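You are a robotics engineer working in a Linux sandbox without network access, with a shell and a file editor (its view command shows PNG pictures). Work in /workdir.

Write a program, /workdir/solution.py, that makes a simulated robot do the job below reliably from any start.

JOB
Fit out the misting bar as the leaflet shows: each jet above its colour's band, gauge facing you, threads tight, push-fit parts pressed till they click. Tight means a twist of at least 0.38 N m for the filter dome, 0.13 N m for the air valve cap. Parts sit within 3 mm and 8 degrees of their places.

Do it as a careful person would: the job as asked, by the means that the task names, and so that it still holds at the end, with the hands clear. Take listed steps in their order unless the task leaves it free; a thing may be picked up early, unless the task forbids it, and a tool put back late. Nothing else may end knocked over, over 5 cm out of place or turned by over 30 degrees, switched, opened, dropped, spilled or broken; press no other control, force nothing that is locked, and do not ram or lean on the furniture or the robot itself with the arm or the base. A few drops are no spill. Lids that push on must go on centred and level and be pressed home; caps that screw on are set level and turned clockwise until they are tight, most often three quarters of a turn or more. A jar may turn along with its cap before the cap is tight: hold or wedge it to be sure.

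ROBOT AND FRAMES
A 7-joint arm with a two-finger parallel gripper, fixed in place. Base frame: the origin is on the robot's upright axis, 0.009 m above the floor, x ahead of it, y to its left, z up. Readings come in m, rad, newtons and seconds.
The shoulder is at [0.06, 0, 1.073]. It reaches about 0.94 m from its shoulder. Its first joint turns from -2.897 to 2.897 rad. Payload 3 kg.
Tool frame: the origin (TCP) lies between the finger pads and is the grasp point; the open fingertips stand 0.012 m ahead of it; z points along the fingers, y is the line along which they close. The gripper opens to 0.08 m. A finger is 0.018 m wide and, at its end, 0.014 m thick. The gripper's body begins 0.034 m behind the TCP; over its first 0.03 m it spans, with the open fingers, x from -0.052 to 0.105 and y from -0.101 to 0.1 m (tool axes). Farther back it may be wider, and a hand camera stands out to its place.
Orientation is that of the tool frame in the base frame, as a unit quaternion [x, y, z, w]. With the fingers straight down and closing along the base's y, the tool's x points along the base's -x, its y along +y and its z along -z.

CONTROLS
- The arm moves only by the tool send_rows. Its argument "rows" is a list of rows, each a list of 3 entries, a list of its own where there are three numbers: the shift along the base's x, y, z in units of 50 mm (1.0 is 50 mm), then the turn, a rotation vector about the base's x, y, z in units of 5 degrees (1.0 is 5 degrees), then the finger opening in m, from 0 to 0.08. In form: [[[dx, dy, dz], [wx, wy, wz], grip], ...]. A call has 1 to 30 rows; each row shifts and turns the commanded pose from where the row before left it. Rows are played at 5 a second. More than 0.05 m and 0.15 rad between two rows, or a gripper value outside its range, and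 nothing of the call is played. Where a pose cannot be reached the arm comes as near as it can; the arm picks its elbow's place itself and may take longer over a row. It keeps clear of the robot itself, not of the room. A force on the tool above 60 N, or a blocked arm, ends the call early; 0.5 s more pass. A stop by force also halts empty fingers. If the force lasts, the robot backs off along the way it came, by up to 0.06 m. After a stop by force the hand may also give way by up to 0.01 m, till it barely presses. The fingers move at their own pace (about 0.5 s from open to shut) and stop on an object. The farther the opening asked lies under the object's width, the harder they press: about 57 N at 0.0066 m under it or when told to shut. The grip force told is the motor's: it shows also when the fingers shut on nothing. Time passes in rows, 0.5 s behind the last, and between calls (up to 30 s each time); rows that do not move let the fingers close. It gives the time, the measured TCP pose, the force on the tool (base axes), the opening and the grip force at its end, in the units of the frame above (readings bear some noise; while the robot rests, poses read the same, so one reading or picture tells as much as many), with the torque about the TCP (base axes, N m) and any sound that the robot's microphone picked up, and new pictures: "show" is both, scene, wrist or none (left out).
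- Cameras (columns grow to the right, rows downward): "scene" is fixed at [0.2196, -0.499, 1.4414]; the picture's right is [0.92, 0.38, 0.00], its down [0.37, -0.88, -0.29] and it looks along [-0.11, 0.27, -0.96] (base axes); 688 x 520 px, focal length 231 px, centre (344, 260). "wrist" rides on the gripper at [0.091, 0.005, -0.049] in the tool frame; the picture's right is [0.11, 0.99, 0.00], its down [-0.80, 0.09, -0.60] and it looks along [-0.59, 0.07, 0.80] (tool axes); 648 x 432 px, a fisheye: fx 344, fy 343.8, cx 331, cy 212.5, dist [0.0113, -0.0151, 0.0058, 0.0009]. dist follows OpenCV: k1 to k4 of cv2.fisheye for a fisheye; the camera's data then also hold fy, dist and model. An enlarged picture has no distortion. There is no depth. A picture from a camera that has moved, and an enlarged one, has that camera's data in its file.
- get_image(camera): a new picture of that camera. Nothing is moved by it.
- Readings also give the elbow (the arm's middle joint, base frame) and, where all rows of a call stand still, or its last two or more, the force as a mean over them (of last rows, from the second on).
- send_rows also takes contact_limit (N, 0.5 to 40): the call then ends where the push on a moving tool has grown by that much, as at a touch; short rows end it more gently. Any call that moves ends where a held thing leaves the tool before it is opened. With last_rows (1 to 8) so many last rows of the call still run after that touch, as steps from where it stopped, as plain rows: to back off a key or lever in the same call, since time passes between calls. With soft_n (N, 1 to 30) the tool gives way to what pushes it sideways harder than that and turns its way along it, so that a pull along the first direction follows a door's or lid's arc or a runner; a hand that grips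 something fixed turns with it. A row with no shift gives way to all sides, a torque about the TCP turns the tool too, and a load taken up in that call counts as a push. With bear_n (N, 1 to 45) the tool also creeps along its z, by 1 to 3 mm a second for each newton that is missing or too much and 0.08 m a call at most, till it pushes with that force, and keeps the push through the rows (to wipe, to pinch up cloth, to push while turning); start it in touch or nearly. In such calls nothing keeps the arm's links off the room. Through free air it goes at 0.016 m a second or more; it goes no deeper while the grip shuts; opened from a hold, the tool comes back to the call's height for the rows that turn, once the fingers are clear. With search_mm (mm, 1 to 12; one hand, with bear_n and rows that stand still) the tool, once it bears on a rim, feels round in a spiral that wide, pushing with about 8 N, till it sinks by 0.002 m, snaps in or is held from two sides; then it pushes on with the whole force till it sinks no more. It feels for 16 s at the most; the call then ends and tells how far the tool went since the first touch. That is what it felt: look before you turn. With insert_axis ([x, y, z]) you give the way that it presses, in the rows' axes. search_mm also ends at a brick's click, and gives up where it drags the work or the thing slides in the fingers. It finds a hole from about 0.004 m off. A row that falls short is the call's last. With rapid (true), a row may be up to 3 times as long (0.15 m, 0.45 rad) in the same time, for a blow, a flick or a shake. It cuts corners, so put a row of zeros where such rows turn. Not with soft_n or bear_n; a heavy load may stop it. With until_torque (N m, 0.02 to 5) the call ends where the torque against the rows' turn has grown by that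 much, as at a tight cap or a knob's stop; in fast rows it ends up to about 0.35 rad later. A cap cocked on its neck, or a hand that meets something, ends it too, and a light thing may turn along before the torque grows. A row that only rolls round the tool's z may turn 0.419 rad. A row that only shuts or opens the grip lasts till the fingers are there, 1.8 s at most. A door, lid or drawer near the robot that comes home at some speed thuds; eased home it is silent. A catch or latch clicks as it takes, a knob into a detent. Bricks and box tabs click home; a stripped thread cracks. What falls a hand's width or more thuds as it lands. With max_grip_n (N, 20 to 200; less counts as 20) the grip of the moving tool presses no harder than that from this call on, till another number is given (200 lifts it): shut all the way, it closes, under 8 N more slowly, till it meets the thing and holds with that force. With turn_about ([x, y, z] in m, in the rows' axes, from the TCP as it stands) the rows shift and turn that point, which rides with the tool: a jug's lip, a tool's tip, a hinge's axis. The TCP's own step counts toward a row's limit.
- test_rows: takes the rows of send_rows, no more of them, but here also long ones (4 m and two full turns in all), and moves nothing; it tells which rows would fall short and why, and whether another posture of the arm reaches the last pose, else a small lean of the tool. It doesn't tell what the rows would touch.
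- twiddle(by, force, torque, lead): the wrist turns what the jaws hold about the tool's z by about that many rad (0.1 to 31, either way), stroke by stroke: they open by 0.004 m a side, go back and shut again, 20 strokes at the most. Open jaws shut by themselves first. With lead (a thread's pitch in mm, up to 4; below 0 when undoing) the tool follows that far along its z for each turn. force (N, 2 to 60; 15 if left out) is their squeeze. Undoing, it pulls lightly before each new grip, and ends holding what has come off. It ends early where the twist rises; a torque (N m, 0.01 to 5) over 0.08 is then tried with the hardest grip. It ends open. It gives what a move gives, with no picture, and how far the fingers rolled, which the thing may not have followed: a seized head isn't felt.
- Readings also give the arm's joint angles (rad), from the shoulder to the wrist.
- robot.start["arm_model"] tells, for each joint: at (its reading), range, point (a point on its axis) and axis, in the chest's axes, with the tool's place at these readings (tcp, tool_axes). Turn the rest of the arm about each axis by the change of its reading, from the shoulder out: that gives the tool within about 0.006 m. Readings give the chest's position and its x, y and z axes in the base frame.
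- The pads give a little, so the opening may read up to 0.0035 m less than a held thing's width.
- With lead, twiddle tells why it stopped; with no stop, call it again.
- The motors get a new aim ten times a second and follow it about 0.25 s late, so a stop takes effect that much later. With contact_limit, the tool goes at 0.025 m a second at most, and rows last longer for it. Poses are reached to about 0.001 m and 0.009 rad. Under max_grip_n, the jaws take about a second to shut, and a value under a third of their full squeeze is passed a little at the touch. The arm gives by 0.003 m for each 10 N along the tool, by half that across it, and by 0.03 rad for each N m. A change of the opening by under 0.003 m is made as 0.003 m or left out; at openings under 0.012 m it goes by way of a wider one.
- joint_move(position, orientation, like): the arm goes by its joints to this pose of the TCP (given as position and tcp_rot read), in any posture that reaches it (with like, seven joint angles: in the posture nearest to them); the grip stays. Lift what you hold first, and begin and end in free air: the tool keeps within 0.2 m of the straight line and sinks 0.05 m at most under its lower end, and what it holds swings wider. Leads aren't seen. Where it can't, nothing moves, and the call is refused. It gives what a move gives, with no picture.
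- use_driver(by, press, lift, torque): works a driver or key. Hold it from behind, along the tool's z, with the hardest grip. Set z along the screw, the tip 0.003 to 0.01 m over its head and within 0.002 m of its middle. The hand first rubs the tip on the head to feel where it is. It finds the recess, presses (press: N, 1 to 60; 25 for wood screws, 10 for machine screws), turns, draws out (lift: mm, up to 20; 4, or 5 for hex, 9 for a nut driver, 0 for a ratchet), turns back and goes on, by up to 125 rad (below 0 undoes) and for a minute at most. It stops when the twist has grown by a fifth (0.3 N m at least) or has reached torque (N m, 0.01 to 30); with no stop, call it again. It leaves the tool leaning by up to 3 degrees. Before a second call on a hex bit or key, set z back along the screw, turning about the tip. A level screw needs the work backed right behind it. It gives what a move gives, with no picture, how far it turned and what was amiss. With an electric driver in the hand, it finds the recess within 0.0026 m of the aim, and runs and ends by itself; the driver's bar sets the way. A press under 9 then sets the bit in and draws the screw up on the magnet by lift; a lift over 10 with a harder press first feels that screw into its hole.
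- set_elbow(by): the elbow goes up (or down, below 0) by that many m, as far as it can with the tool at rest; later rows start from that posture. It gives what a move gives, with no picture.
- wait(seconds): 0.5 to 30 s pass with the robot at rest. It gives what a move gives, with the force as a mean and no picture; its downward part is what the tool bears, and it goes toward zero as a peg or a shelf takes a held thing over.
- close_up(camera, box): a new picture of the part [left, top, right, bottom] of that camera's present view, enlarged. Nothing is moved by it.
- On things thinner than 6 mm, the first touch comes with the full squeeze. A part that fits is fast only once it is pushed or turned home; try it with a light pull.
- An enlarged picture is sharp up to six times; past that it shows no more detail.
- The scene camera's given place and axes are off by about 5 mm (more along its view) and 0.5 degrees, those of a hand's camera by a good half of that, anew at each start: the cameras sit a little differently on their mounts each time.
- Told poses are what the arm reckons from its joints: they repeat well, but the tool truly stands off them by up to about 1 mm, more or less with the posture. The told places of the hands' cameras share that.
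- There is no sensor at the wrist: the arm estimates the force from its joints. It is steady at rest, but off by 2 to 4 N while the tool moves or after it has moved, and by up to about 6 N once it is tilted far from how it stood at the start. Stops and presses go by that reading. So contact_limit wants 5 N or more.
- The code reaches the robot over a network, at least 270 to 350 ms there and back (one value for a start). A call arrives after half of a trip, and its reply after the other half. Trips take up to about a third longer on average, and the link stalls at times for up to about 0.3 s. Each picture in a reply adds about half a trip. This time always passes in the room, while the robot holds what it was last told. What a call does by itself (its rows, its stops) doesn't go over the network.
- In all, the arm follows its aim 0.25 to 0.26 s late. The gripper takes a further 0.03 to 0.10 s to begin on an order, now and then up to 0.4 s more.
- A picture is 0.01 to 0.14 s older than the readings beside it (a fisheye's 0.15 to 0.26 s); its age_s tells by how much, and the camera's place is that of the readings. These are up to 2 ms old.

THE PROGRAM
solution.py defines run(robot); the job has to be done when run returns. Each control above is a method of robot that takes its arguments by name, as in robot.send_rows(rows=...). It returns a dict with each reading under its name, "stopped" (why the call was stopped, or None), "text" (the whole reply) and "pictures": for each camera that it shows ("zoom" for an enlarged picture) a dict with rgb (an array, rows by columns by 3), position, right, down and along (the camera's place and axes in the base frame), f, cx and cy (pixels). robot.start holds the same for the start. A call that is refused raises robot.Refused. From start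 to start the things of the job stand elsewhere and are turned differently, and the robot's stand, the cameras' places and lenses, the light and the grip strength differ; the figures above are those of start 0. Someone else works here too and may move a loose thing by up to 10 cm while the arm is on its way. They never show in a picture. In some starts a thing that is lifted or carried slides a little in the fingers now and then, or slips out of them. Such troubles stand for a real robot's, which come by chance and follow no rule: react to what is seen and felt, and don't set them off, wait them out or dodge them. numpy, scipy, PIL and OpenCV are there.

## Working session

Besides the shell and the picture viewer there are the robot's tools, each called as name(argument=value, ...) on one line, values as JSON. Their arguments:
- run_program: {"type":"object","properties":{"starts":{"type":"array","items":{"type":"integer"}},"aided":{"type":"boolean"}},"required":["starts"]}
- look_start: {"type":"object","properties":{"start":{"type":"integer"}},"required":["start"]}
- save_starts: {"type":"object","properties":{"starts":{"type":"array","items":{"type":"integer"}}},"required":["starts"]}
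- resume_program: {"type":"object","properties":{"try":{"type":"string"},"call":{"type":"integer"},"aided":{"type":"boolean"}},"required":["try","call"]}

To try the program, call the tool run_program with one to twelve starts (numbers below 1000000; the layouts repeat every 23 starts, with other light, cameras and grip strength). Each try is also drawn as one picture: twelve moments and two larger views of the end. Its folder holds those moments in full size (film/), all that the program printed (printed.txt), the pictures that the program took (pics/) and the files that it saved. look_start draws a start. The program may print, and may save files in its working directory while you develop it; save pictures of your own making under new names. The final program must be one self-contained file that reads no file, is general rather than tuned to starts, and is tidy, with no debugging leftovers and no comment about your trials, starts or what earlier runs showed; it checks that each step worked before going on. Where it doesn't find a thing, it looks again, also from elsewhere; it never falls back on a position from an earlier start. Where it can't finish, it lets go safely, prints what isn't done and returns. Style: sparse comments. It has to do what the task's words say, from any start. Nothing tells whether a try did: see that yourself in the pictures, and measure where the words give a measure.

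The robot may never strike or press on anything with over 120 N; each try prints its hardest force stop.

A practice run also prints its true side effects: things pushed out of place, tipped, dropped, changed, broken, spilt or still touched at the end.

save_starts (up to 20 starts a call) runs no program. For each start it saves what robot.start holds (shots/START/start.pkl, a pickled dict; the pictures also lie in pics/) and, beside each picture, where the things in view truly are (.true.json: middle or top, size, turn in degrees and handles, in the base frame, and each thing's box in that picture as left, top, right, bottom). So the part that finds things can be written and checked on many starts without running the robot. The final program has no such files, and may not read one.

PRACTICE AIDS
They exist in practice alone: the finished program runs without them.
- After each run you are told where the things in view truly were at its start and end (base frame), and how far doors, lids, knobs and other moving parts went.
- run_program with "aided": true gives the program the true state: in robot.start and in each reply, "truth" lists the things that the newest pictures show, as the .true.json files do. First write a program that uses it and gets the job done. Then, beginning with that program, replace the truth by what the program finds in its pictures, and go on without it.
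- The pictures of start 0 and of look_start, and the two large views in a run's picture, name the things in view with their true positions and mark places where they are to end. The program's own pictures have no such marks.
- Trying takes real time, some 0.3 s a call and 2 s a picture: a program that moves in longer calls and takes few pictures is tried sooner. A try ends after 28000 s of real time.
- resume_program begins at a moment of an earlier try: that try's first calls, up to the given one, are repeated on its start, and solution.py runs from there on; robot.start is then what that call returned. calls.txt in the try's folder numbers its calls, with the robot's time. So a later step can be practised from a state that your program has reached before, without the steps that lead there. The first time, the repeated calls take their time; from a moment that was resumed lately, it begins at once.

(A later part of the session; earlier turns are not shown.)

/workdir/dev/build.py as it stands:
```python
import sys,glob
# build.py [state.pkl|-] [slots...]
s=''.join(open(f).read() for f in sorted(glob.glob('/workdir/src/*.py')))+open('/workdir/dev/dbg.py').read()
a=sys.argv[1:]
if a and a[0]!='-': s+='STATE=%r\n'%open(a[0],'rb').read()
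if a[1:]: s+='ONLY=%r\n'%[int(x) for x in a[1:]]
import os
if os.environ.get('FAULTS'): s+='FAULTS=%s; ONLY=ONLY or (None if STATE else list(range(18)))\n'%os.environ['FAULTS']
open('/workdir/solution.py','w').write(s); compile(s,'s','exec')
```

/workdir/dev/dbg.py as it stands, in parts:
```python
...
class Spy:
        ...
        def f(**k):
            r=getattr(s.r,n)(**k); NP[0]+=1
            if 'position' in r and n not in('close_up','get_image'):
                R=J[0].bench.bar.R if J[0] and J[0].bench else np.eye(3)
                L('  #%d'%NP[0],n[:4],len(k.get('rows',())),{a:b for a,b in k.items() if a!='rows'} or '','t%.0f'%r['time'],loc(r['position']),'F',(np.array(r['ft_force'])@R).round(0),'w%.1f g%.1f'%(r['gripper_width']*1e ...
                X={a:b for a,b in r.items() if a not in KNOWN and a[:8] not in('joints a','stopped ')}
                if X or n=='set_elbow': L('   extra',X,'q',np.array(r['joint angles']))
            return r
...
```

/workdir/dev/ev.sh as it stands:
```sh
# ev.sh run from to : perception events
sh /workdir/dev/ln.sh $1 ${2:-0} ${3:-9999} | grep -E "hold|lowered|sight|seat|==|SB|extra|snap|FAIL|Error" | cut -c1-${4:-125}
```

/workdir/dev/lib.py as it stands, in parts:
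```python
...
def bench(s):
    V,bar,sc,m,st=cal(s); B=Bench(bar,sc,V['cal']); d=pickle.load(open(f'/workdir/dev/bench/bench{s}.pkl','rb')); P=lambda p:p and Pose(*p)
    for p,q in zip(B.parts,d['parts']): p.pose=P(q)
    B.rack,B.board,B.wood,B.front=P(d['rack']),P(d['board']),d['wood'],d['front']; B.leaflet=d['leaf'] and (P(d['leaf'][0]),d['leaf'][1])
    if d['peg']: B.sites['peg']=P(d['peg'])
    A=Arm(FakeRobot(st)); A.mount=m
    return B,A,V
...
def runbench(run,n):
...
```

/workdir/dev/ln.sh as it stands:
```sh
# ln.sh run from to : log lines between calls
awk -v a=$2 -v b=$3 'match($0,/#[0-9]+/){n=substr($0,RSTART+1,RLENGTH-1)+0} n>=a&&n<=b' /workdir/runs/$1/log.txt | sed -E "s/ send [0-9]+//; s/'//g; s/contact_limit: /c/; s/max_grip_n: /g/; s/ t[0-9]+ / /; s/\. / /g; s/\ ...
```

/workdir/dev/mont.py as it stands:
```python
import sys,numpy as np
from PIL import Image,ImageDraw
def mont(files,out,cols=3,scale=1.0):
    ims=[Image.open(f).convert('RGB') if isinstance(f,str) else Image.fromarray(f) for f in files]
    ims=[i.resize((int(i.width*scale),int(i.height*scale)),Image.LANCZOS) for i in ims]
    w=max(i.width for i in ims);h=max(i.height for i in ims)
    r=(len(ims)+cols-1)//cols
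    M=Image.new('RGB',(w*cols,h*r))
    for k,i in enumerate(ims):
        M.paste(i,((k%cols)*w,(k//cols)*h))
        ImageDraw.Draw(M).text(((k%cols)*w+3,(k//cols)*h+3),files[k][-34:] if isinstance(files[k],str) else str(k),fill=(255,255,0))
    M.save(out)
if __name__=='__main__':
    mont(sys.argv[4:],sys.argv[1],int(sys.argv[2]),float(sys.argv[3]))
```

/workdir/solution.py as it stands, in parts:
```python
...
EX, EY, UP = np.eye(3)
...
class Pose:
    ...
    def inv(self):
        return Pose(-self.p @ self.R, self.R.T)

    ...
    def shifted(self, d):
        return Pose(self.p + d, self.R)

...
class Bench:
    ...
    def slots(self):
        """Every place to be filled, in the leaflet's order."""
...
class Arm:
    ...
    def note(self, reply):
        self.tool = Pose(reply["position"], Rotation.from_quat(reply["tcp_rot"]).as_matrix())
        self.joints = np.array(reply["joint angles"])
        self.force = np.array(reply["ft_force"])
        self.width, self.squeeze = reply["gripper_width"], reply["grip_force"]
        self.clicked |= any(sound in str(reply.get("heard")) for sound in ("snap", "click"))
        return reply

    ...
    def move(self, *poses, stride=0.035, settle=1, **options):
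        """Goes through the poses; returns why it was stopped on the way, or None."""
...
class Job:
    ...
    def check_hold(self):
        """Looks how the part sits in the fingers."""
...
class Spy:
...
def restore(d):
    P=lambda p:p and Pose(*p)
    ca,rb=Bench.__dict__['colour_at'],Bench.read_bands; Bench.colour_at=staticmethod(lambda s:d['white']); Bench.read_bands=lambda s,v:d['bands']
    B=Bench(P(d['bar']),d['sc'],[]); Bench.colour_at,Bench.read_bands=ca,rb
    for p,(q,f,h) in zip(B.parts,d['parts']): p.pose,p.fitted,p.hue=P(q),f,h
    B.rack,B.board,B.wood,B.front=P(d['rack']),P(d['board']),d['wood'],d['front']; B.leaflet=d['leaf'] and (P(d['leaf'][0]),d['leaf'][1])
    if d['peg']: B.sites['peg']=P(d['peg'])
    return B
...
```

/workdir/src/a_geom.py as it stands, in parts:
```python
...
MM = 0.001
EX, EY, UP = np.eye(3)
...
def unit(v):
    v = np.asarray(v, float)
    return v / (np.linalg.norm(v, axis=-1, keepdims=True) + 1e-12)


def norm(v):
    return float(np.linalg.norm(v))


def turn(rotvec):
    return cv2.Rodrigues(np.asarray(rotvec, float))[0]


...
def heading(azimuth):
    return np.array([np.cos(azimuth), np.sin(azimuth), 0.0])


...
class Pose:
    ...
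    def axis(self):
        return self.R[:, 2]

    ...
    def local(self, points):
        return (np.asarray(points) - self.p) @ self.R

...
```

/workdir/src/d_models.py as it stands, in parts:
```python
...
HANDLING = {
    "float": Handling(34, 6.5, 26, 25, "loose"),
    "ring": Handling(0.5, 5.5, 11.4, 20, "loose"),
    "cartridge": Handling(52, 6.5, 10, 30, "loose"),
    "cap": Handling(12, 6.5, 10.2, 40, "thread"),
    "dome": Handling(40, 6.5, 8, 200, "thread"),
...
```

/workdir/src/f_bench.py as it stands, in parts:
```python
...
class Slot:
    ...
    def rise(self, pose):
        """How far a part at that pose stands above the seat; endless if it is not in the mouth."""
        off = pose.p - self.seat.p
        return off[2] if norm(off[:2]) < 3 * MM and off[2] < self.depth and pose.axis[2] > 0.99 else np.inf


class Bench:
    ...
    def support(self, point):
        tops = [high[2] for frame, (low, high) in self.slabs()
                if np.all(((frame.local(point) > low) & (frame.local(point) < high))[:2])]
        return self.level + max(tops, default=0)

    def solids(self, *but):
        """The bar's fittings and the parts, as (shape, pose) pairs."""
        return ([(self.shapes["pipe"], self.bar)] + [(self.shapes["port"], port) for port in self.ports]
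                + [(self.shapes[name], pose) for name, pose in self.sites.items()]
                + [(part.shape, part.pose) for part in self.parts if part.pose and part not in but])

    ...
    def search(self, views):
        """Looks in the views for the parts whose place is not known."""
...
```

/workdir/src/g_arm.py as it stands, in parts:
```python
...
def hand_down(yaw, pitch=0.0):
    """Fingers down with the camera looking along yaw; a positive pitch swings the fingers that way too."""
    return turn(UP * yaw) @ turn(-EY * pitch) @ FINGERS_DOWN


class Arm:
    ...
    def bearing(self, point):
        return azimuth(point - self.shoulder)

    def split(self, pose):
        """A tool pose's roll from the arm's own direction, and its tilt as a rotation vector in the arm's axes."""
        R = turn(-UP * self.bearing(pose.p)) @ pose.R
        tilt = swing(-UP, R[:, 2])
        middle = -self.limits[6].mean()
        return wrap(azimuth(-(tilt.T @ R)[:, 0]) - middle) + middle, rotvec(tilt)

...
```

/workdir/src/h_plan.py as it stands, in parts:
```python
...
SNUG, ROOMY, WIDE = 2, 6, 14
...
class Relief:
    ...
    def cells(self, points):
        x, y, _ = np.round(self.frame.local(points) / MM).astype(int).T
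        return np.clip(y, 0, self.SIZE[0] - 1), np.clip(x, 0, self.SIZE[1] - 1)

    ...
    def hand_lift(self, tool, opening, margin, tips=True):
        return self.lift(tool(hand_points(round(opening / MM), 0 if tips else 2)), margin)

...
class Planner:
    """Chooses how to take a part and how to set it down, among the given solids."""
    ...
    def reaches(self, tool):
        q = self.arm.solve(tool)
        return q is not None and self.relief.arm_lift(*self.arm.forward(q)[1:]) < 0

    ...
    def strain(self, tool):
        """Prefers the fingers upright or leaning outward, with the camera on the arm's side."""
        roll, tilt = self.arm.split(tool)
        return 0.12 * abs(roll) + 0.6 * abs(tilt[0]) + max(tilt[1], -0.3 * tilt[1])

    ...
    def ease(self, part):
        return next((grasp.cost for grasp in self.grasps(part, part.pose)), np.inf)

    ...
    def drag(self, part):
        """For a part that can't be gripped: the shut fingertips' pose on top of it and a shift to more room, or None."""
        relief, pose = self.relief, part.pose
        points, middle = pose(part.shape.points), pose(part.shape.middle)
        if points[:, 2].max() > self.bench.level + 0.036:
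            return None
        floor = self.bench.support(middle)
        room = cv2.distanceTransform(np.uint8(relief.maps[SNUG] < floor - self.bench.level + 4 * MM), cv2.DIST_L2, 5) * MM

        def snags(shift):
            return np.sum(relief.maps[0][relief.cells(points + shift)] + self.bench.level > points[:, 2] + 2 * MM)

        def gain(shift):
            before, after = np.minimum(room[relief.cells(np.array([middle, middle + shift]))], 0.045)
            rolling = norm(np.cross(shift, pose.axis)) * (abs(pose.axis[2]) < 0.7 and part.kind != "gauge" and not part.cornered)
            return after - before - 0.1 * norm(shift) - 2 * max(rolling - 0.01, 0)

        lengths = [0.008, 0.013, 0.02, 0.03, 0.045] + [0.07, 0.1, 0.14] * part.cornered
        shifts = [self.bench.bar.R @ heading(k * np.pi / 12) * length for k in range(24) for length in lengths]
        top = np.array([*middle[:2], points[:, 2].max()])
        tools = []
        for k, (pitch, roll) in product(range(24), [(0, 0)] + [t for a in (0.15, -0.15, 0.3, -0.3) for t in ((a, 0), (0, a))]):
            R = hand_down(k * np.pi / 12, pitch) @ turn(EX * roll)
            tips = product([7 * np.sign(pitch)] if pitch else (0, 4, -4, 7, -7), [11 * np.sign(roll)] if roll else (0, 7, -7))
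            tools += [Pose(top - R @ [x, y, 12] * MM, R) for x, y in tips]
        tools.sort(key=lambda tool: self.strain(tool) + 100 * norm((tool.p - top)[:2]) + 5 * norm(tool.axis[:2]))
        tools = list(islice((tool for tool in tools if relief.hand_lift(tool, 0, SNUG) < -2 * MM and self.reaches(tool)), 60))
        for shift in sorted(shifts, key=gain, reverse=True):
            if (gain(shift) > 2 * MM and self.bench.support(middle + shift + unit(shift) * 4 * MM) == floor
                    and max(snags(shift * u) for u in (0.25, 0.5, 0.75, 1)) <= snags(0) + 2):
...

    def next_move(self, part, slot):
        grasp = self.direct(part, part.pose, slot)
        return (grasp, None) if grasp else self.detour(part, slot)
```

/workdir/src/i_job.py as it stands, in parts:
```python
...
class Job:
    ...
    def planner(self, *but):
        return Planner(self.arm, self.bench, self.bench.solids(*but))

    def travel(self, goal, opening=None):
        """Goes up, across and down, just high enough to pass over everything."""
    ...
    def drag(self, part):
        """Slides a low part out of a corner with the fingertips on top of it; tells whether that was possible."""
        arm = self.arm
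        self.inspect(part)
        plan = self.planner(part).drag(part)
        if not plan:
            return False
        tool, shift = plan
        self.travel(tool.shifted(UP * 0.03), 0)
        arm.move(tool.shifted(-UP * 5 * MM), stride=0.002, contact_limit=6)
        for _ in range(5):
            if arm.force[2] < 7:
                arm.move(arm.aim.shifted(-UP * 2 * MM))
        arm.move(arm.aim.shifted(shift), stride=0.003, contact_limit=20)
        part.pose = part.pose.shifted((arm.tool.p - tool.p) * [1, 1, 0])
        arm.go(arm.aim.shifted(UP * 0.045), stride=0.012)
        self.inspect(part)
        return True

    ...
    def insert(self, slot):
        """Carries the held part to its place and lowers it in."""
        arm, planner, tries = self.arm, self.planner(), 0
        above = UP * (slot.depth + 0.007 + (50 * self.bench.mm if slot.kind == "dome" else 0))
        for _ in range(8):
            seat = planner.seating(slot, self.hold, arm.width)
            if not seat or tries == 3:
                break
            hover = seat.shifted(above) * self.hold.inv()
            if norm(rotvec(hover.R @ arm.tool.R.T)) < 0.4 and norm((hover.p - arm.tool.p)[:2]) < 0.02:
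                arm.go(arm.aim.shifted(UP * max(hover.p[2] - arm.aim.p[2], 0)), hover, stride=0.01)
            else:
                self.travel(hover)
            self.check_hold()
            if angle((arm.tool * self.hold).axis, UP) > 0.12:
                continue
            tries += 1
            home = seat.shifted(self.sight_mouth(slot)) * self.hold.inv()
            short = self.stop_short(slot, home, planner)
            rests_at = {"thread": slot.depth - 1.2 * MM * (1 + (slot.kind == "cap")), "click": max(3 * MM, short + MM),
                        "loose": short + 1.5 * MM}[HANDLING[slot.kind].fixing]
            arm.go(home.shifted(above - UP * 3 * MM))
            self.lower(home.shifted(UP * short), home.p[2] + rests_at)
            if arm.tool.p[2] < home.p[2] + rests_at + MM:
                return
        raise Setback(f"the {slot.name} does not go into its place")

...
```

```bash
cd /workdir && cat > dev/slip3.py <<'E'
import glob,re,sys,numpy as np
from collections import Counter
C=Counter()
for d in sorted(glob.glob('/workdir/runs/0[2-9]*_start*')):
    r=d.split('/')[-1]
    if r[:3] not in sys.argv[1:]: continue
    try: L=open(d+'/log.txt').read().split('\n')
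    except: continue
    o=[]
    for l in L:
        m=re.search(r'hold#(\d+) ([a-z ]+) (\d\.\d+) d \[(.*?)\] rot \[(.*?)\] grip \[(.*?)\]',l)
        if m and m[2]!='ring':
            dd,rot=np.array(m[4].split(),float),np.array(m[5].split(),float); C[m[2].split()[-1]]+=1
            if np.linalg.norm(dd)>2.6 or abs(rot[1])>4: o.append('%s#%s(%.1f,%.1f r%.0f)'%(m[2].split()[-1],m[1],dd[0],dd[2],rot[1]))
        if 'slipped out' in l: o.append('OUT '+l.split('the ')[1].split(' has')[0])
    if o: print(r,' '.join(o))
print(C)
E
python dev/slip3.py 023 035 038 044 052 059
```

```text
023_start0 spreader#460(-2.2,1.8 r-5) spreader#470(4.5,-2.9 r32)
023_start12 cartridge#129(-1.1,2.1 r-4) spreader#447(0.5,0.3 r-5) spreader#462(0.6,-0.5 r-5) spreader#478(0.5,-0.2 r-5) spreader#494(0.1,0.3 r-5)
023_start13 spreader#650(0.1,0.7 r-5) spreader#666(-0.4,1.5 r-6) spreader#683(-0.1,1.2 r-6)
023_start2 spreader#403(1.1,-0.0 r-5) spreader#419(-0.1,0.2 r-6) spreader#435(0.5,-0.1 r14)
023_start21 jet#543(0.7,-1.4 r5) spreader#593(3.1,-3.0 r-3) spreader#598(-4.1,3.4 r8) spreader#632(4.2,-2.8 r27) spreader#634(-5.7,4.3 r-33) spreader#636(0.3,-0.8 r5)
023_start22 spreader#648(0.3,0.0 r-5)
023_start7 gauge#409(-0.9,0.2 r5)
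023_start8 spreader#518(-2.0,0.5 r4)
035_start10 cartridge#259(1.4,12.2 r2) cartridge#409(-0.4,10.2 r1) spreader#875(-0.4,1.9 r-5)
035_start15 OUT blue jet
038_start25 gauge#188(1.3,-0.2 r-5) gauge#250(0.2,-0.2 r5) gauge#301(0.7,-0.2 r-5) jet#491(-10.2,-3.4 r-8) jet#516(-10.3,-3.8 r-7) spreader#666(-0.3,0.9 r-4) spreader#699(1.2,4.6 r-5)
038_start26 gauge#170(-0.6,-0.3 r5)
038_start27 jet#333(-0.3,1.2 r4) spreader#433(2.7,-1.4 r-2)
038_start28 dome#207(-2.1,1.8 r3)
038_start30 jet#75(-1.0,-1.0 r-4) gauge#208(0.8,-0.3 r-5)
038_start31 OUT ring gauge#548(1.2,7.5 r7) gauge#550(-2.8,3.2 r4)
038_start40 OUT float
038_start44 gauge#238(0.9,-0.7 r-21) gauge#255(3.5,-2.5 r-2)
044_start24 OUT ring OUT ring
044_start53 OUT ring OUT ring
044_start67 OUT ring OUT orange jet
052_start115 OUT red jet
052_start117 jet#420(-3.4,2.6 r-4)
052_start124 gauge#299(-0.1,14.3 r3)
052_start125 jet#360(-1.8,1.7 r-14) OUT red jet
052_start126 OUT ring OUT red jet
052_start131 jet#280(-5.5,-5.4 r0) jet#371(-5.4,-5.1 r-3) jet#423(-5.6,-5.2 r1)
059_start161 OUT green jet jet#91(-1.1,0.7 r-6)
059_start167 gauge#176(-5.9,6.4 r-23) gauge#178(-5.4,5.5 r8) jet#323(0.6,-0.7 r5)
059_start176 dome#157(-0.1,19.8 r9)
059_start178 jet#418(-6.2,-4.2 r0)
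059_start179 cartridge#93(-0.1,3.9 r-1) OUT gauge
059_start182 OUT blue jet
Counter({'jet': 387, 'spreader': 235, 'riser': 228, 'gauge': 176, 'dome': 88, 'cartridge': 78, 'float': 66, 'cap': 64})
```

```bash
cd /workdir && cat > dev/x7.py <<'E'

def run(robot):
    robot=Spy(robot); job=Job(robot); arm=job.arm; arm.opening=0
    d=pickle.loads(STATE); job.bench=restore(d); job.arm.mount=d['mount']; job.slots=job.bench.slots()
    part=min((p for p in job.bench.parts if p.kind=='jet' and p.pose),key=lambda p:norm(p.pose.p-arm.tool.p))
    job.held,job.hold,job.span=part,arm.tool.inv()*part.pose.shifted(UP*0.024),arm.width; part.pose=None
    try:
        job.check_hold()
        for k in range(2): arm.note(robot.wait(seconds=5)); job.check_hold()
        for k in range(8): arm.move(arm.aim.shifted(UP*0.02),stride=0.005); job.check_hold()
    except Setback as e: print(e)
E
python dev/build.py runs/059_start182/s303.pkl && cat dev/x7.py >> solution.py
```

```text
(no output)
```

resume_program(try="059_start182", call=309)

```text
start 182: the program ran to its end; ended at 796 s after 14 calls; force stops 0; side effects: none; picture: runs/060_start182/film.png
truly, at the start (base frame, m): seal ring middle [0.219, 0.625, 0.766], turned -48.0 degrees; valve float middle [0.496, 0.236, 0.757], turned -174.0 degrees; mesh cartridge middle [0.357, 0.434, 0.768], turned 165.0 degrees; filter dome middle [0.334, 0.815, 0.764], turned 91.0 degrees; air valve cap middle [0.699, 0.215, 0.752], turned -64.0 degrees; small pressure gauge middle [0.259, 0.702, 0.75], turned 28.0 degrees; mist riser middle [0.504, 0.401, 0.782], turned -48.0 degrees; mist riser middle [0.543, 0.359, 0.782], turned -48.0 degrees; mist riser middle [0.581, 0.317, 0.782], turned -48.0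 degrees; mist riser middle [0.619, 0.275, 0.782], turned -48.0 degrees; blue jet middle [0.74, 0.276, 0.748], turned 97.0 degrees; orange jet middle [0.653, 0.313, 0.748], turned -16.0 degrees; green jet middle [0.761, 0.222, 0.748], turned 128.0 degrees; red jet middle [0.587, 0.599, 0.748], turned -68.0 degrees; mist spreader middle [0.394, 0.615, 0.749], turned -122.0 degrees; mist spreader middle [0.335, 0.506, 0.749], turned 37.0 degrees
truly, at the end (base frame, m): seal ring middle [0.425, 0.687, 0.797], turned -55.0 degrees; filter dome middle [0.426, 0.687, 0.829], turned 79.0 degrees; air valve cap middle [0.677, 0.411, 0.816], turned -116.0 degrees; small pressure gauge middle [0.47, 0.638, 0.815], turned -48.0 degrees; mist riser middle [0.512, 0.593, 0.82], turned -35.0 degrees; mist riser middle [0.553, 0.548, 0.82], turned -35.0 degrees; mist riser middle [0.594, 0.502, 0.82], turned -35.0 degrees; mist riser middle [0.636, 0.457, 0.82], turned -35.0 degrees; blue jet middle [0.687, 0.147, 0.748], turned -118.0 degrees; orange jet middle [0.653, 0.313, 0.748], turned -16.0 degrees; green jet middle [0.799, 0.194, 0.748], turned -165.0 degrees; red jet middle [0.391, 0.383, 0.748], turned -128.0 degrees; mist spreader middle [0.394, 0.615, 0.749], turned -122.0 degrees; mist spreader middle [0.335, 0.506, 0.749], turned 37.0 degrees; mist spreader middle [0.328, 0.745, 0.749], turned 18.0 degrees; mist spreader middle [0.46, 0.457, 0.749], turned -30.0 degrees
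the blue jet has slipped out of the fingers
```

```bash
cd /workdir && sh dev/ln.sh 060_start182 0 100; python dev/mont.py /tmp/a.png 4 0.4 $(ls runs/060_start182/d*.jpg | tail -8)
```

```text
 hold#2 blue jet 0.98 d [ 0.56 -0.34 -0.52] rot [-0.36 -1.9 0.44] grip [-5.38 -0 7.84]
 #3 wait 0 {seconds: 5} [390.2 -46.3 41 ] F [ 1 -2 -2] w14.6 g35.4 
 hold#4 blue jet 0.98 d [ 0.01 0.07 -0.32] rot [ 0.01 -0.01 -0.01] grip [-5.37 0.07 7.53]
 #5 wait 0 {seconds: 5} [390.2 -46.3 41 ] F [ 1 -2 -3] w14.6 g35.3 
 hold#6 blue jet 0.98 d [0.03 0.01 0.09] rot [ 0.04 -0 -0.05] grip [-5.34 0.08 7.62]
 #7 [390.6 -46.1 61.2] F [ 2 -2 -1] w14.6 g35.7 
 hold#8 blue jet 0.98 d [ 0.1 -0.03 0.19] rot [-0.01 0 0.01] grip [-5.24 0.05 7.8 ]
 #9 [390.6 -46 81.4] F [ 2 -2 -1] w14.6 g35.5 
 hold#10 blue jet 0.97 d [-0.23 0.08 -0.04] rot [ 0.01 -0 -0.01] grip [-5.47 0.13 7.77]
 #11 [390.5 -46.3 101 ] F [ 2 -1 -2] w14.6 g35.4 
 hold#12 blue jet 0.96 d [0.05 0.1 0.14] rot [ 0.11 -0 -0.13] grip [-5.42 0.23 7.91]
 #13 [391 -46.1 121.4] F [ 1 -3 -1] w0.0 g8.0 stopped in row 5: held thing left tool thud 
 #14 [390.9 -46.1 121.4] F [ 1 -2 -1] w0.0 g7.9 
SB check_hold blue jet has slipped out of fingers
```

View /tmp/a.png

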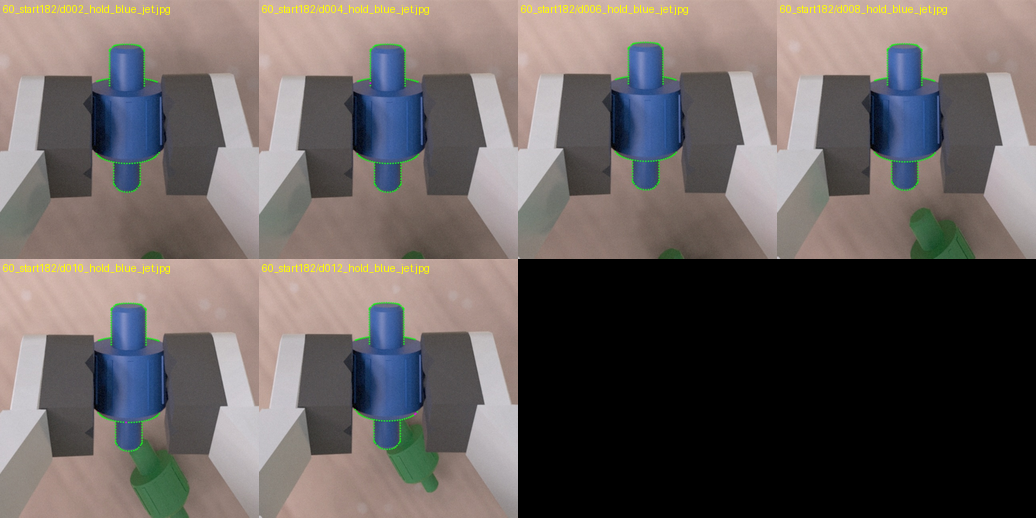

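```bash
cd /workdir; sh dev/ev.sh 059_start161 58 100 | head; sh dev/ev.sh 059_start161 | grep "green" | sed -n 4,9p; cat > /tmp/r3.py <<'E'
import sys; sys.path.insert(0,'/workdir/dev')
from lib import *
run='059_start161'
ns=sorted(int(f.split('/s')[-1][:-4]) for f in glob.glob(f'/workdir/runs/{run}/s[0-9]*.pkl'))
ims=[]
for n in (ns[0],ns[-1]):
    B,A=runbench(run,n); part=[p for p in B.parts if p.name=='green jet'][0]; P=Planner(A,B,B.solids(part))
    if not part.pose: print(n,None); continue
    m=part.pose(part.shape.middle); print(n,B.bar.local(m),norm((m-A.shoulder)[:2]),P.ease(part),P.drag(part) is not None); part.cornered=True; print(P.ease(part))
    H=P.relief.maps[SNUG]; im=cv2.applyColorMap(np.uint8(np.clip(np.sqrt(H/0.14),0,1)*255),cv2.COLORMAP_VIRIDIS); im[P.relief.cells(part.pose(part.shape.skin))]=(0,0,255)
    yy,xx=P.relief.cells(np.array([m,m-heading(A.bearing(m))*.12])); cv2.circle(im,(int(xx[1]),int(yy[1])),4,(255,255,255),1); y,x=yy[0],xx[0]
    ims.append(im[y-170:y+130,x-200:x+200][::-1])
cv2.imwrite('/tmp/a.png',np.hstack(ims))
E
cp /tmp/r3.py dev/map.py; python /tmp/r3.py
```

```text
SB check_hold green jet has slipped out of fingers
 sight#67 red jet 0.96 [130.3 70.3 7.6] tilt 89.6 az -34 moved [ 0.5 -0.7 -0.1]
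 extra {out of reach, approached as far as arm can: row 8 (row 8: arm is stretched; short by 0.003 m and 0.0 rad)} q [-0.85 1
SB sight red jet is not where it was expected
 sight#76 red jet 0.00 [118.8 88 7.6] tilt 89.6 az -34 moved [-0.1 -0.1 0 ]
 sight#84 red jet 0.96 [166.2 103.3 9 ] tilt 89.8 az -43 moved [-0.4 -2.1 2 ]
 hold#91 red jet 0.61 d [-1.07 0.31 0.73] rot [-0.74 -6.27 1.3 ] grip [-1 0.75 6.14]
== #94 slot 0 float [-249.4 -219.7 -0.2] tilt 0.8 az 118
 sight#98 float 1.00 [-249.2 -219.3 0 ] tilt 0.1 az -55 moved [0.2 0.4 0.2]
 sight#397 green jet 0.97 [256.7 41.6 13.2] tilt 104.7 az 84 moved [ 0.1 -0.4 1.3]
 sight#399 green jet 0.97 [256.5 41.3 13.9] tilt 104.9 az 84 moved [-0.2 -0.3 0.7]
SB advance there is no room to grip green jet
== #402 slot 12 green jet [256.5 41.3 13.9] tilt 104.9 az 84
 sight#404 green jet 0.99 [256.2 41.4 13.8] tilt 105.0 az 84 moved [-0.3 0.1 -0.1]
 sight#406 green jet 0.99 [256.3 41.6 13.6] tilt 105.0 az 84 moved [ 0.1 0.2 -0.2]
94 [0.2583 0.0578 0.008 ] 0.8023990088427371 inf False
inf
543 [0.2579 0.0569 0.0099] 0.8014167279843875 inf False
inf
```

View /tmp/a.png

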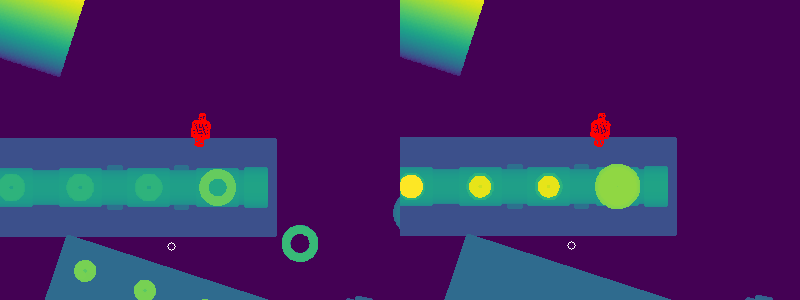

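```bash
cd /workdir && cat > /tmp/e.py <<'E'
import sys; sys.path.insert(0,'/workdir/dev'); from ed import sub
sub('h_plan.py',
('''the shut fingertips' pose on top of it and a shift to more room, or None."""''','''a pose and opening with a fingertip on top of it and a shift to more room, or None."""'''),
(('''        tools = []
        for k, (pitch, roll) in''','''    def next_move'''),'''        hands, leans = [], [(0, 0)] + [lean for a in (0.15, -0.15, 0.3, -0.3, 0.5, -0.5) for lean in ((a, 0), (0, a))]
        for k, (pitch, roll), gap in product(range(24), leans, (0, 80)):
            R = hand_down(k * np.pi / 12, pitch) @ turn(EX * roll)
            tips = product([7 * np.sign(pitch)] if pitch else (0, 4, -4, 7, -7), [11 * np.sign(roll)] if roll else (0, 7, -7))
            hands += [(Pose(top - R @ [x, y + np.sign(y) * gap / 2, 12] * MM, R), gap * MM) for x, y in tips if y or not gap]
        hands.sort(key=lambda hand: self.strain(hand[0]) + 100 * norm((hand[0].p - top)[:2]) + 5 * norm(hand[0].axis[:2]))
        hands = list(islice((hand for hand in hands if relief.hand_lift(*hand, SNUG) < -2 * MM and self.reaches(hand[0])), 80))
        for shift in sorted(shifts, key=gain, reverse=True):
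            if (gain(shift) > 2 * MM and self.bench.support(middle + shift + unit(shift) * 4 * MM) == floor
                    and max(snags(shift * u) for u in (0.25, 0.5, 0.75, 1)) <= snags(0) + 2):
                for tool, opening in hands:
                    if (all(relief.hand_lift(tool.shifted(shift * u), opening, SNUG) < -2 * MM for u in (0.25, 0.5, 0.75, 1))
                            and self.reaches(tool.shifted(shift))):
                        return tool, opening, shift
        return None

'''))
sub('i_job.py',
('''        tool, shift = plan
        self.travel(tool.shifted(UP * 0.03), 0)
''','''        tool, opening, shift = plan
        self.travel(tool.shifted(UP * 0.03), opening)
'''),
("with the fingertips on top of it; tells","with a fingertip on top of it; tells"))
E
python /tmp/e.py; python /tmp/r3.py; grep -n "drag" dev/mc*.py dev/t6.py dev/t9.py; cat dev/mc2.py | head -70
```

```text
94 [0.2583 0.0578 0.008 ] 0.8023990088427371 inf True
inf
543 [0.2579 0.0569 0.0099] 0.8014167279843875 inf False
inf
dev/t6.py:13:    def drag(s,part):
dev/t6.py:14:        plan=s.planner(part).drag(part)
dev/t9.py:15:    d=P.direct(part,part.pose,slot); de=P.detour(part,slot); dr=P.drag(part)
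dev/t9.py:17:    return '%s %s r%.2f| ease %.1f/%.1f direct %d detour %d drag %d %.0fs'%(c,line[3:],norm((part.pose.p-A.shoulder)[:2]),e,e2,bool(d),bool(de),bool(dr),time.time()-t)
from mc import *
DROP=os.environ.get('DROP')
def snap(B): return [dict(p.__dict__) for p in B.parts]
def back(B,S):
    for p,d in zip(B.parts,S): p.__dict__.update(d)
def dump(B,k,i,f): pickle.dump((k,i,state(B)),open(f,'wb'))
def load(f):
    k,i,S=pickle.load(open(f,'rb')); B,A,V=bench(k%23)
    for p,(a,R,ft) in zip(B.parts,S): p.pose,p.fitted=Pose(a,R),ft
    part=B.parts[i]; slots=B.slots(); return B,A,part,slots[sum(p.fitted for p in B.parts)]
def solve(J,part,slot):
    J.out=[]; J.cur=slot
    for _ in range(8):
        if not part.fitted: J.advance(part,slot)
    return part.fitted and not any('NONE' in o for o in J.out)
def one(k):
    B,A,V=bench(k%23); t=time.time(); J=Dry(A,B); rng=np.random.default_rng(k); bad=[]; n=0
    for si,slot in enumerate(J.slots):
        J.cur=slot; J.move_out(slot); S=snap(B); J.fill(slot); E=snap(B)
        i=next(i for i,(a,b) in enumerate(zip(S,E)) if a['fitted']!=b['fitted']); part=B.parts[i]
        if DROP or part.kind not in('riser','ring'):
            back(B,S); m=part.pose(part.shape.middle); R0=part.pose.R; po=None
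            for _ in range(200):
                R=R0
                if DROP:
                    W=[R for R,f in B.stances(part) if f is None]; ly=[R for R in W if abs(R[2,2])<.7]; ot=[R for R in W if abs(R[2,2])>.99 and part.kind!='gauge']
                    W=ot if ot and (not ly or rng.random()<dict(cap=.8,spreader=.5).get(part.kind,.2)) else ly; R=W[rng.integers(len(W))]
                po=place(B,A,part,m+heading(rng.uniform(0,7))*rng.uniform(0.0 if DROP else .04,.1),turn(UP*rng.uniform(0,7))@R)
                if po: break
            if po:
                part.pose=po; n+=1; f='cases/%s%d_%d.pkl'%('d' if DROP else 'm',k,si); dump(B,k,i,f)
                if solve(J,part,slot): os.remove(f)
                else: bad.append('%d:%s%s t%.0f'%(si,part.kind,(B.bar.local(po(part.shape.middle))*1e3).round().astype(int),np.degrees(angle(po.axis,UP))))
            back(B,E)
    print(k,n,'%.0fs'%(time.time()-t),' '.join(bad),flush=True)
if __name__=='__main__':
    from multiprocessing import Pool
    cv2.setNumThreads(0); a=sys.argv[1:]; os.makedirs('cases',exist_ok=True)
    Pool(2).map(one,range(*map(int,a[0].split(':'))),1)
```

```bash
cd /workdir && cat > /tmp/e.py <<'E'
import sys; sys.path.insert(0,'/workdir/dev'); from ed import sub
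sub('f_bench.py',
('''        off = pose.p - self.seat.p
        return off[2] if norm(off[:2]) < 3 * MM and off[2] < self.depth and''','''        off, highest = pose.p - self.seat.p, self.depth + 2 * MM * (HANDLING[self.kind].fixing == "thread")
        return off[2] if norm(off[:2]) < 3 * MM and off[2] < highest and'''))
sub('i_job.py',
('''home.p[2] + rests_at + MM:''','''home.p[2] + rests_at + (2.5 if fixing == "thread" else 1) * MM:'''),
('''}[HANDLING[slot.kind].fixing]''','''}[fixing]'''),
('''        arm, planner, tries = self.arm, self.planner(), 0
''','''        arm, planner, fixing, tries = self.arm, self.planner(), HANDLING[slot.kind].fixing, 0
'''))
E
python /tmp/e.py; sed -n 13,20p dev/t6.py; grep -B6 -A3 "passed its limit" runs/059_start168/log.txt | sed -E "s/'//g; s/contact_limit: /c/; s/max_grip_n: /g/; s/\. / /g; s/\.\]/]/g; s/ +/ /g; s/SETBACK/SB/; s/the //g" | cut -c1-130; grep "seat#" runs/059_start167/log.txt | tail -12 | sed -E 's/ +/ /g'; sh dev/ln.sh 059_start167 168 186
```

```text
    def drag(s,part):
        plan=s.planner(part).drag(part)
        if plan: s.out.append('DRAG@%d%s%s'%(s.slots.index(s.cur),part.name,(plan[1]@s.bench.bar.R*1e3).round())); part.pose=part.pose.shifted(plan[1])
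        return bool(plan)
    def attempt(s,f):
        try: f()
        except Setback: pass
    def advance(s,part,slot):
== #304 slot 11 orange jet [ 266.2 -187.3 5.7] tilt 85.3 az -26
 #305 send 22 t799 [ 279 -199.9 53 ] F [-2 -1 0] w46.7 g0.1 
 #306 set_ 0 {by: 0.3} t800 [ 279.1 -200 53.1] F [-1 1 -1] w46.7 g0.2 
 extra {out of reach, approached as far as arm can: row 1} q [ 1.13 0.54 -0.33 2.15 0.29 0.63 -0.24]
 sight#307 orange jet 0.98 [ 265.7 -186.5 8.4] tilt 89.7 az -26 moved [-0.5 0.8 2.7]
 #308 send 4 t804 [ 278.8 -199.4 41.9] F [-1 0 -1] w46.7 g0.1 
 #309 send 7 {c9} t806 [ 278.1 -199.1 13.2] F [-1 -2 1] w46.7 g0.0 stopped in row 7: force on tool passed its limit at 60 N (readi
 #310 send 2 {g20} t808 [ 278.1 -199 12.9] F [-1 -1 0] w29.8 g17.0 
 #311 send 6 {c40} t810 [ 277.6 -198.8 37.2] F [-0 -0 -1] w29.8 g16.9 
 #312 send 12 t814 [ 358.1 -235.3 31.8] F [-2 -0 1] w29.8 g17.1 
 seat#220 riser 0.96 [ 0.2 0.1 42.6] tilt 0.1 az -47 moved [0.2 0.1 0.6]
 seat#235 riser 0.97 [60.8 0. 42.3] tilt 0.1 az 23 moved [0.1 0. 0.3]
 seat#250 riser 0.97 [121.4 0. 42.5] tilt 0.1 az -39 moved [0. 0. 0.5]
 seat#268 riser 0.98 [182. -0. 42.3] tilt 0.1 az 15 moved [-0.1 0. 0.3]
 seat#285 blue jet 0.98 [ 0.5 0. 107.9] tilt 0.1 az -93 moved [0.5 0. 0.5]
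 seat#314 orange jet 0.98 [ 60.8 0.1 107.9] tilt 0.1 az -46 moved [0.1 0.1 0.5]
 seat#331 green jet 0.97 [121.5 -0. 108. ] tilt 0.2 az -93 moved [0.1 0. 0.6]
 seat#351 red jet 0.99 [182.4 -0.1 107.8] tilt 0.2 az -151 moved [ 0.3 -0.1 0.4]
 seat#366 spreader 0.80 [ 0.3 0.1 129. ] tilt 0.1 az 82 moved [0.3 0.1 0.2]
 seat#382 spreader 0.81 [ 60.9 0.1 128.9] tilt 0.1 az 101 moved [0.2 0.1 0.1]
 seat#401 spreader 0.80 [121.5 -0. 130.2] tilt 0.2 az 73 moved [0.1 0. 1.4]
 seat#417 spreader 0.81 [182. -0. 128.6] tilt 0.3 az 84 moved [-0.1 0. -0.2]
 #168 [ 53.2 -117.9 57.9] F [-1 0 -3] w51.0 g0.0 
== #168 slot 5 gauge [ 80.5 -87 10.3] tilt 90.0 az -132
 #169 [ 51.3 -119.5 65.2] F [-1 2 -3] w56.9 g0.0 
 dial [0.99 0.02]
 sight#170 gauge 1.16 [ 80.7 -85.7 10.5] tilt 90.3 az -132 moved [0.2 1.3 0.2]
 #171 [ 51.8 -118.4 53.3] F [-0 3 -2] w56.9 g0.0 
 #172 {c9} [ 51.4 -118.3 15.6] F [-2 2 -1] w56.9 g0.0 
 #173 {g200} [ 51.4 -118.3 15.6] F [-1 2 -1] w39.7 g56.5 
 #174 {c40} [ 51.8 -118.4 39.8] F [-1 2 -2] w38.0 g54.6 
 #175 [-56.9 2.4 103.6] F [ 1 -1 -1] w38.0 g54.2 
 hold#176 gauge 0.89 d [-5.86 0.07 6.44] rot [ -0.97 -22.52 -1.75] grip [-10.41 0.07 10.06]
 #177 [-48.6 7 111 ] F [-1 1 -1] w38.0 g54.1 
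 hold#178 gauge 1.08 d [-5.44 -0.14 5.54] rot [-0.69 8.35 0.02] grip [-15.85 -0.07 15.6 ]
 #179 [-40.8 9.7 110.3] F [-2 1 -1] w38.0 g54.8 
 hold#180 gauge 1.09 d [ 0.13 -0.36 -0.26] rot [-0.14 0.19 -0.23] grip [-15.72 -0.42 15.34]
 mouth#181 [0.35 0.44 0.24] q [ 0.33 0.95 0.78 1.6 -0.09 0.89 -1.74]
 #182 [-40.8 9.9 107.5] F [-1 0 -2] w38.0 g53.8 
 #183 {c8} [-40.7 9.7 95.2] F [-1 0 -1] w38.0 g54.2 
 lowered#183: calls 1 tool-lowest [ 0.4 -0.1 0.1] allowed 1.0 lean 31
 #184 {g200} [-40.5 9.8 95.2] F [-1 -0 -1] w48.1 g0.1 
 #185 [-41.1 9.7 140 ] F [ 0 -0 -2] w48.1 g0.1 
 dial [0.91 0 ]
 seat#186 gauge 1.12 [-60.7 -0.4 44.2] tilt 0.6 az 89 moved [ 0 -0.4 1.3]
== #186 slot 5 gauge [-60.7 -0.4 44.2] tilt 0.6 az 89
```

```bash
cd /workdir && sed -i 's/plan\[1\]/plan[2]/g' dev/t6.py; grep -h "passed its limit" runs/0*/log.txt | sed -E 's/.*(contact_limit.: [0-9]+|max_grip_n.: [0-9]+).*limit at ([0-9]+).*/\1 \2/; s/.*limit at ([0-9]+).*/plain \1/' | sort | uniq -c; sh dev/ln.sh 059_start167 392 401;  grep -H "passed its limit" runs/0{38,44,49,52,54,59}*/log.txt | sed -E 's/stopped in.*//; s/ +/ /g' | cut -c6-140
```

```text
      1 contact_limit': 20 60
      1 contact_limit': 40 60
      2 contact_limit': 9 60
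      2 max_grip_n': 200 60
      2 plain 60
      1 plain 69
 mouth#392 [-0.01 0.34 0.16] q [ 1.29 0.49 -0.48 1.93 0.3 0.79 -0.11]
 #393 [121 1.4 160.3] F [-1 1 -1] w18.1 g37.3 
 #394 {c8} [121.3 2.8 154.6] F [ 0 0 -2] w18.1 g37.5 TOUCH snap, pop 
 #395 [122 2.2 152.6] F [-0 1 -2] w18.1 g37.0 
 #396 [122 2.2 152.6] F [-0 1 -2] w18.1 g37.3 
 #397 {c10} [122 2.3 149.8] F [-1 2 1] w18.1 g37.0 
 lowered#397: calls 4 tool-lowest [0.8 1.5 0.9] allowed 3.0 lean 0
 #398 [122 2.2 149.9] F [-1 2 -1] w18.1 g37.0 
 #399 {g200} [122 2.3 150 ] F [-1 1 -2] w27.9 g0.1 
 #400 [121.7 2 194.5] F [ 0 0 -0] w27.9 g0.1 
 seat#401 spreader 0.80 [121.5 -0 130.2] tilt 0.2 az 73 moved [0.1 0 1.4]
FILLED spreader
== #401 slot 17 spreader [-257.7 -169.7 -0.3] tilt 0.9 az -171
038_start40/log.txt: #219 send 10 {'contact_limit': 9} t556 [-93.2 -79.9 36.4] F [ 1. -2. -1.] w66.6 g0.1 
049_start112/log.txt: #829 send 11 {'contact_limit': 20} t2007 [148.9 93.2 24.7] F [-1. 1. -0.] w0.0 g39.8 
054_start144/log.txt: #542 send 6 {'contact_limit': 40} t1502 [276.1 -55.1 22.5] F [ 1. -2. 0.] w19.3 g0.0 
054_start153/log.txt: #469 send 2 t1223 [ 167.6 -255.9 28. ] F [-0. 0. 0.] w33.0 g0.6 
054_start153/log.txt: #470 send 2 {'max_grip_n': 200} t1225 [ 167.7 -256.1 28.6] F [ 1. 1. -2.] w42.9 g0.1 
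059_start168/log.txt: #309 send 7 {'contact_limit': 9} t806 [ 278.1 -199.1 13.2] F [-1. -2. 1.] w46.7 g0.0 
```

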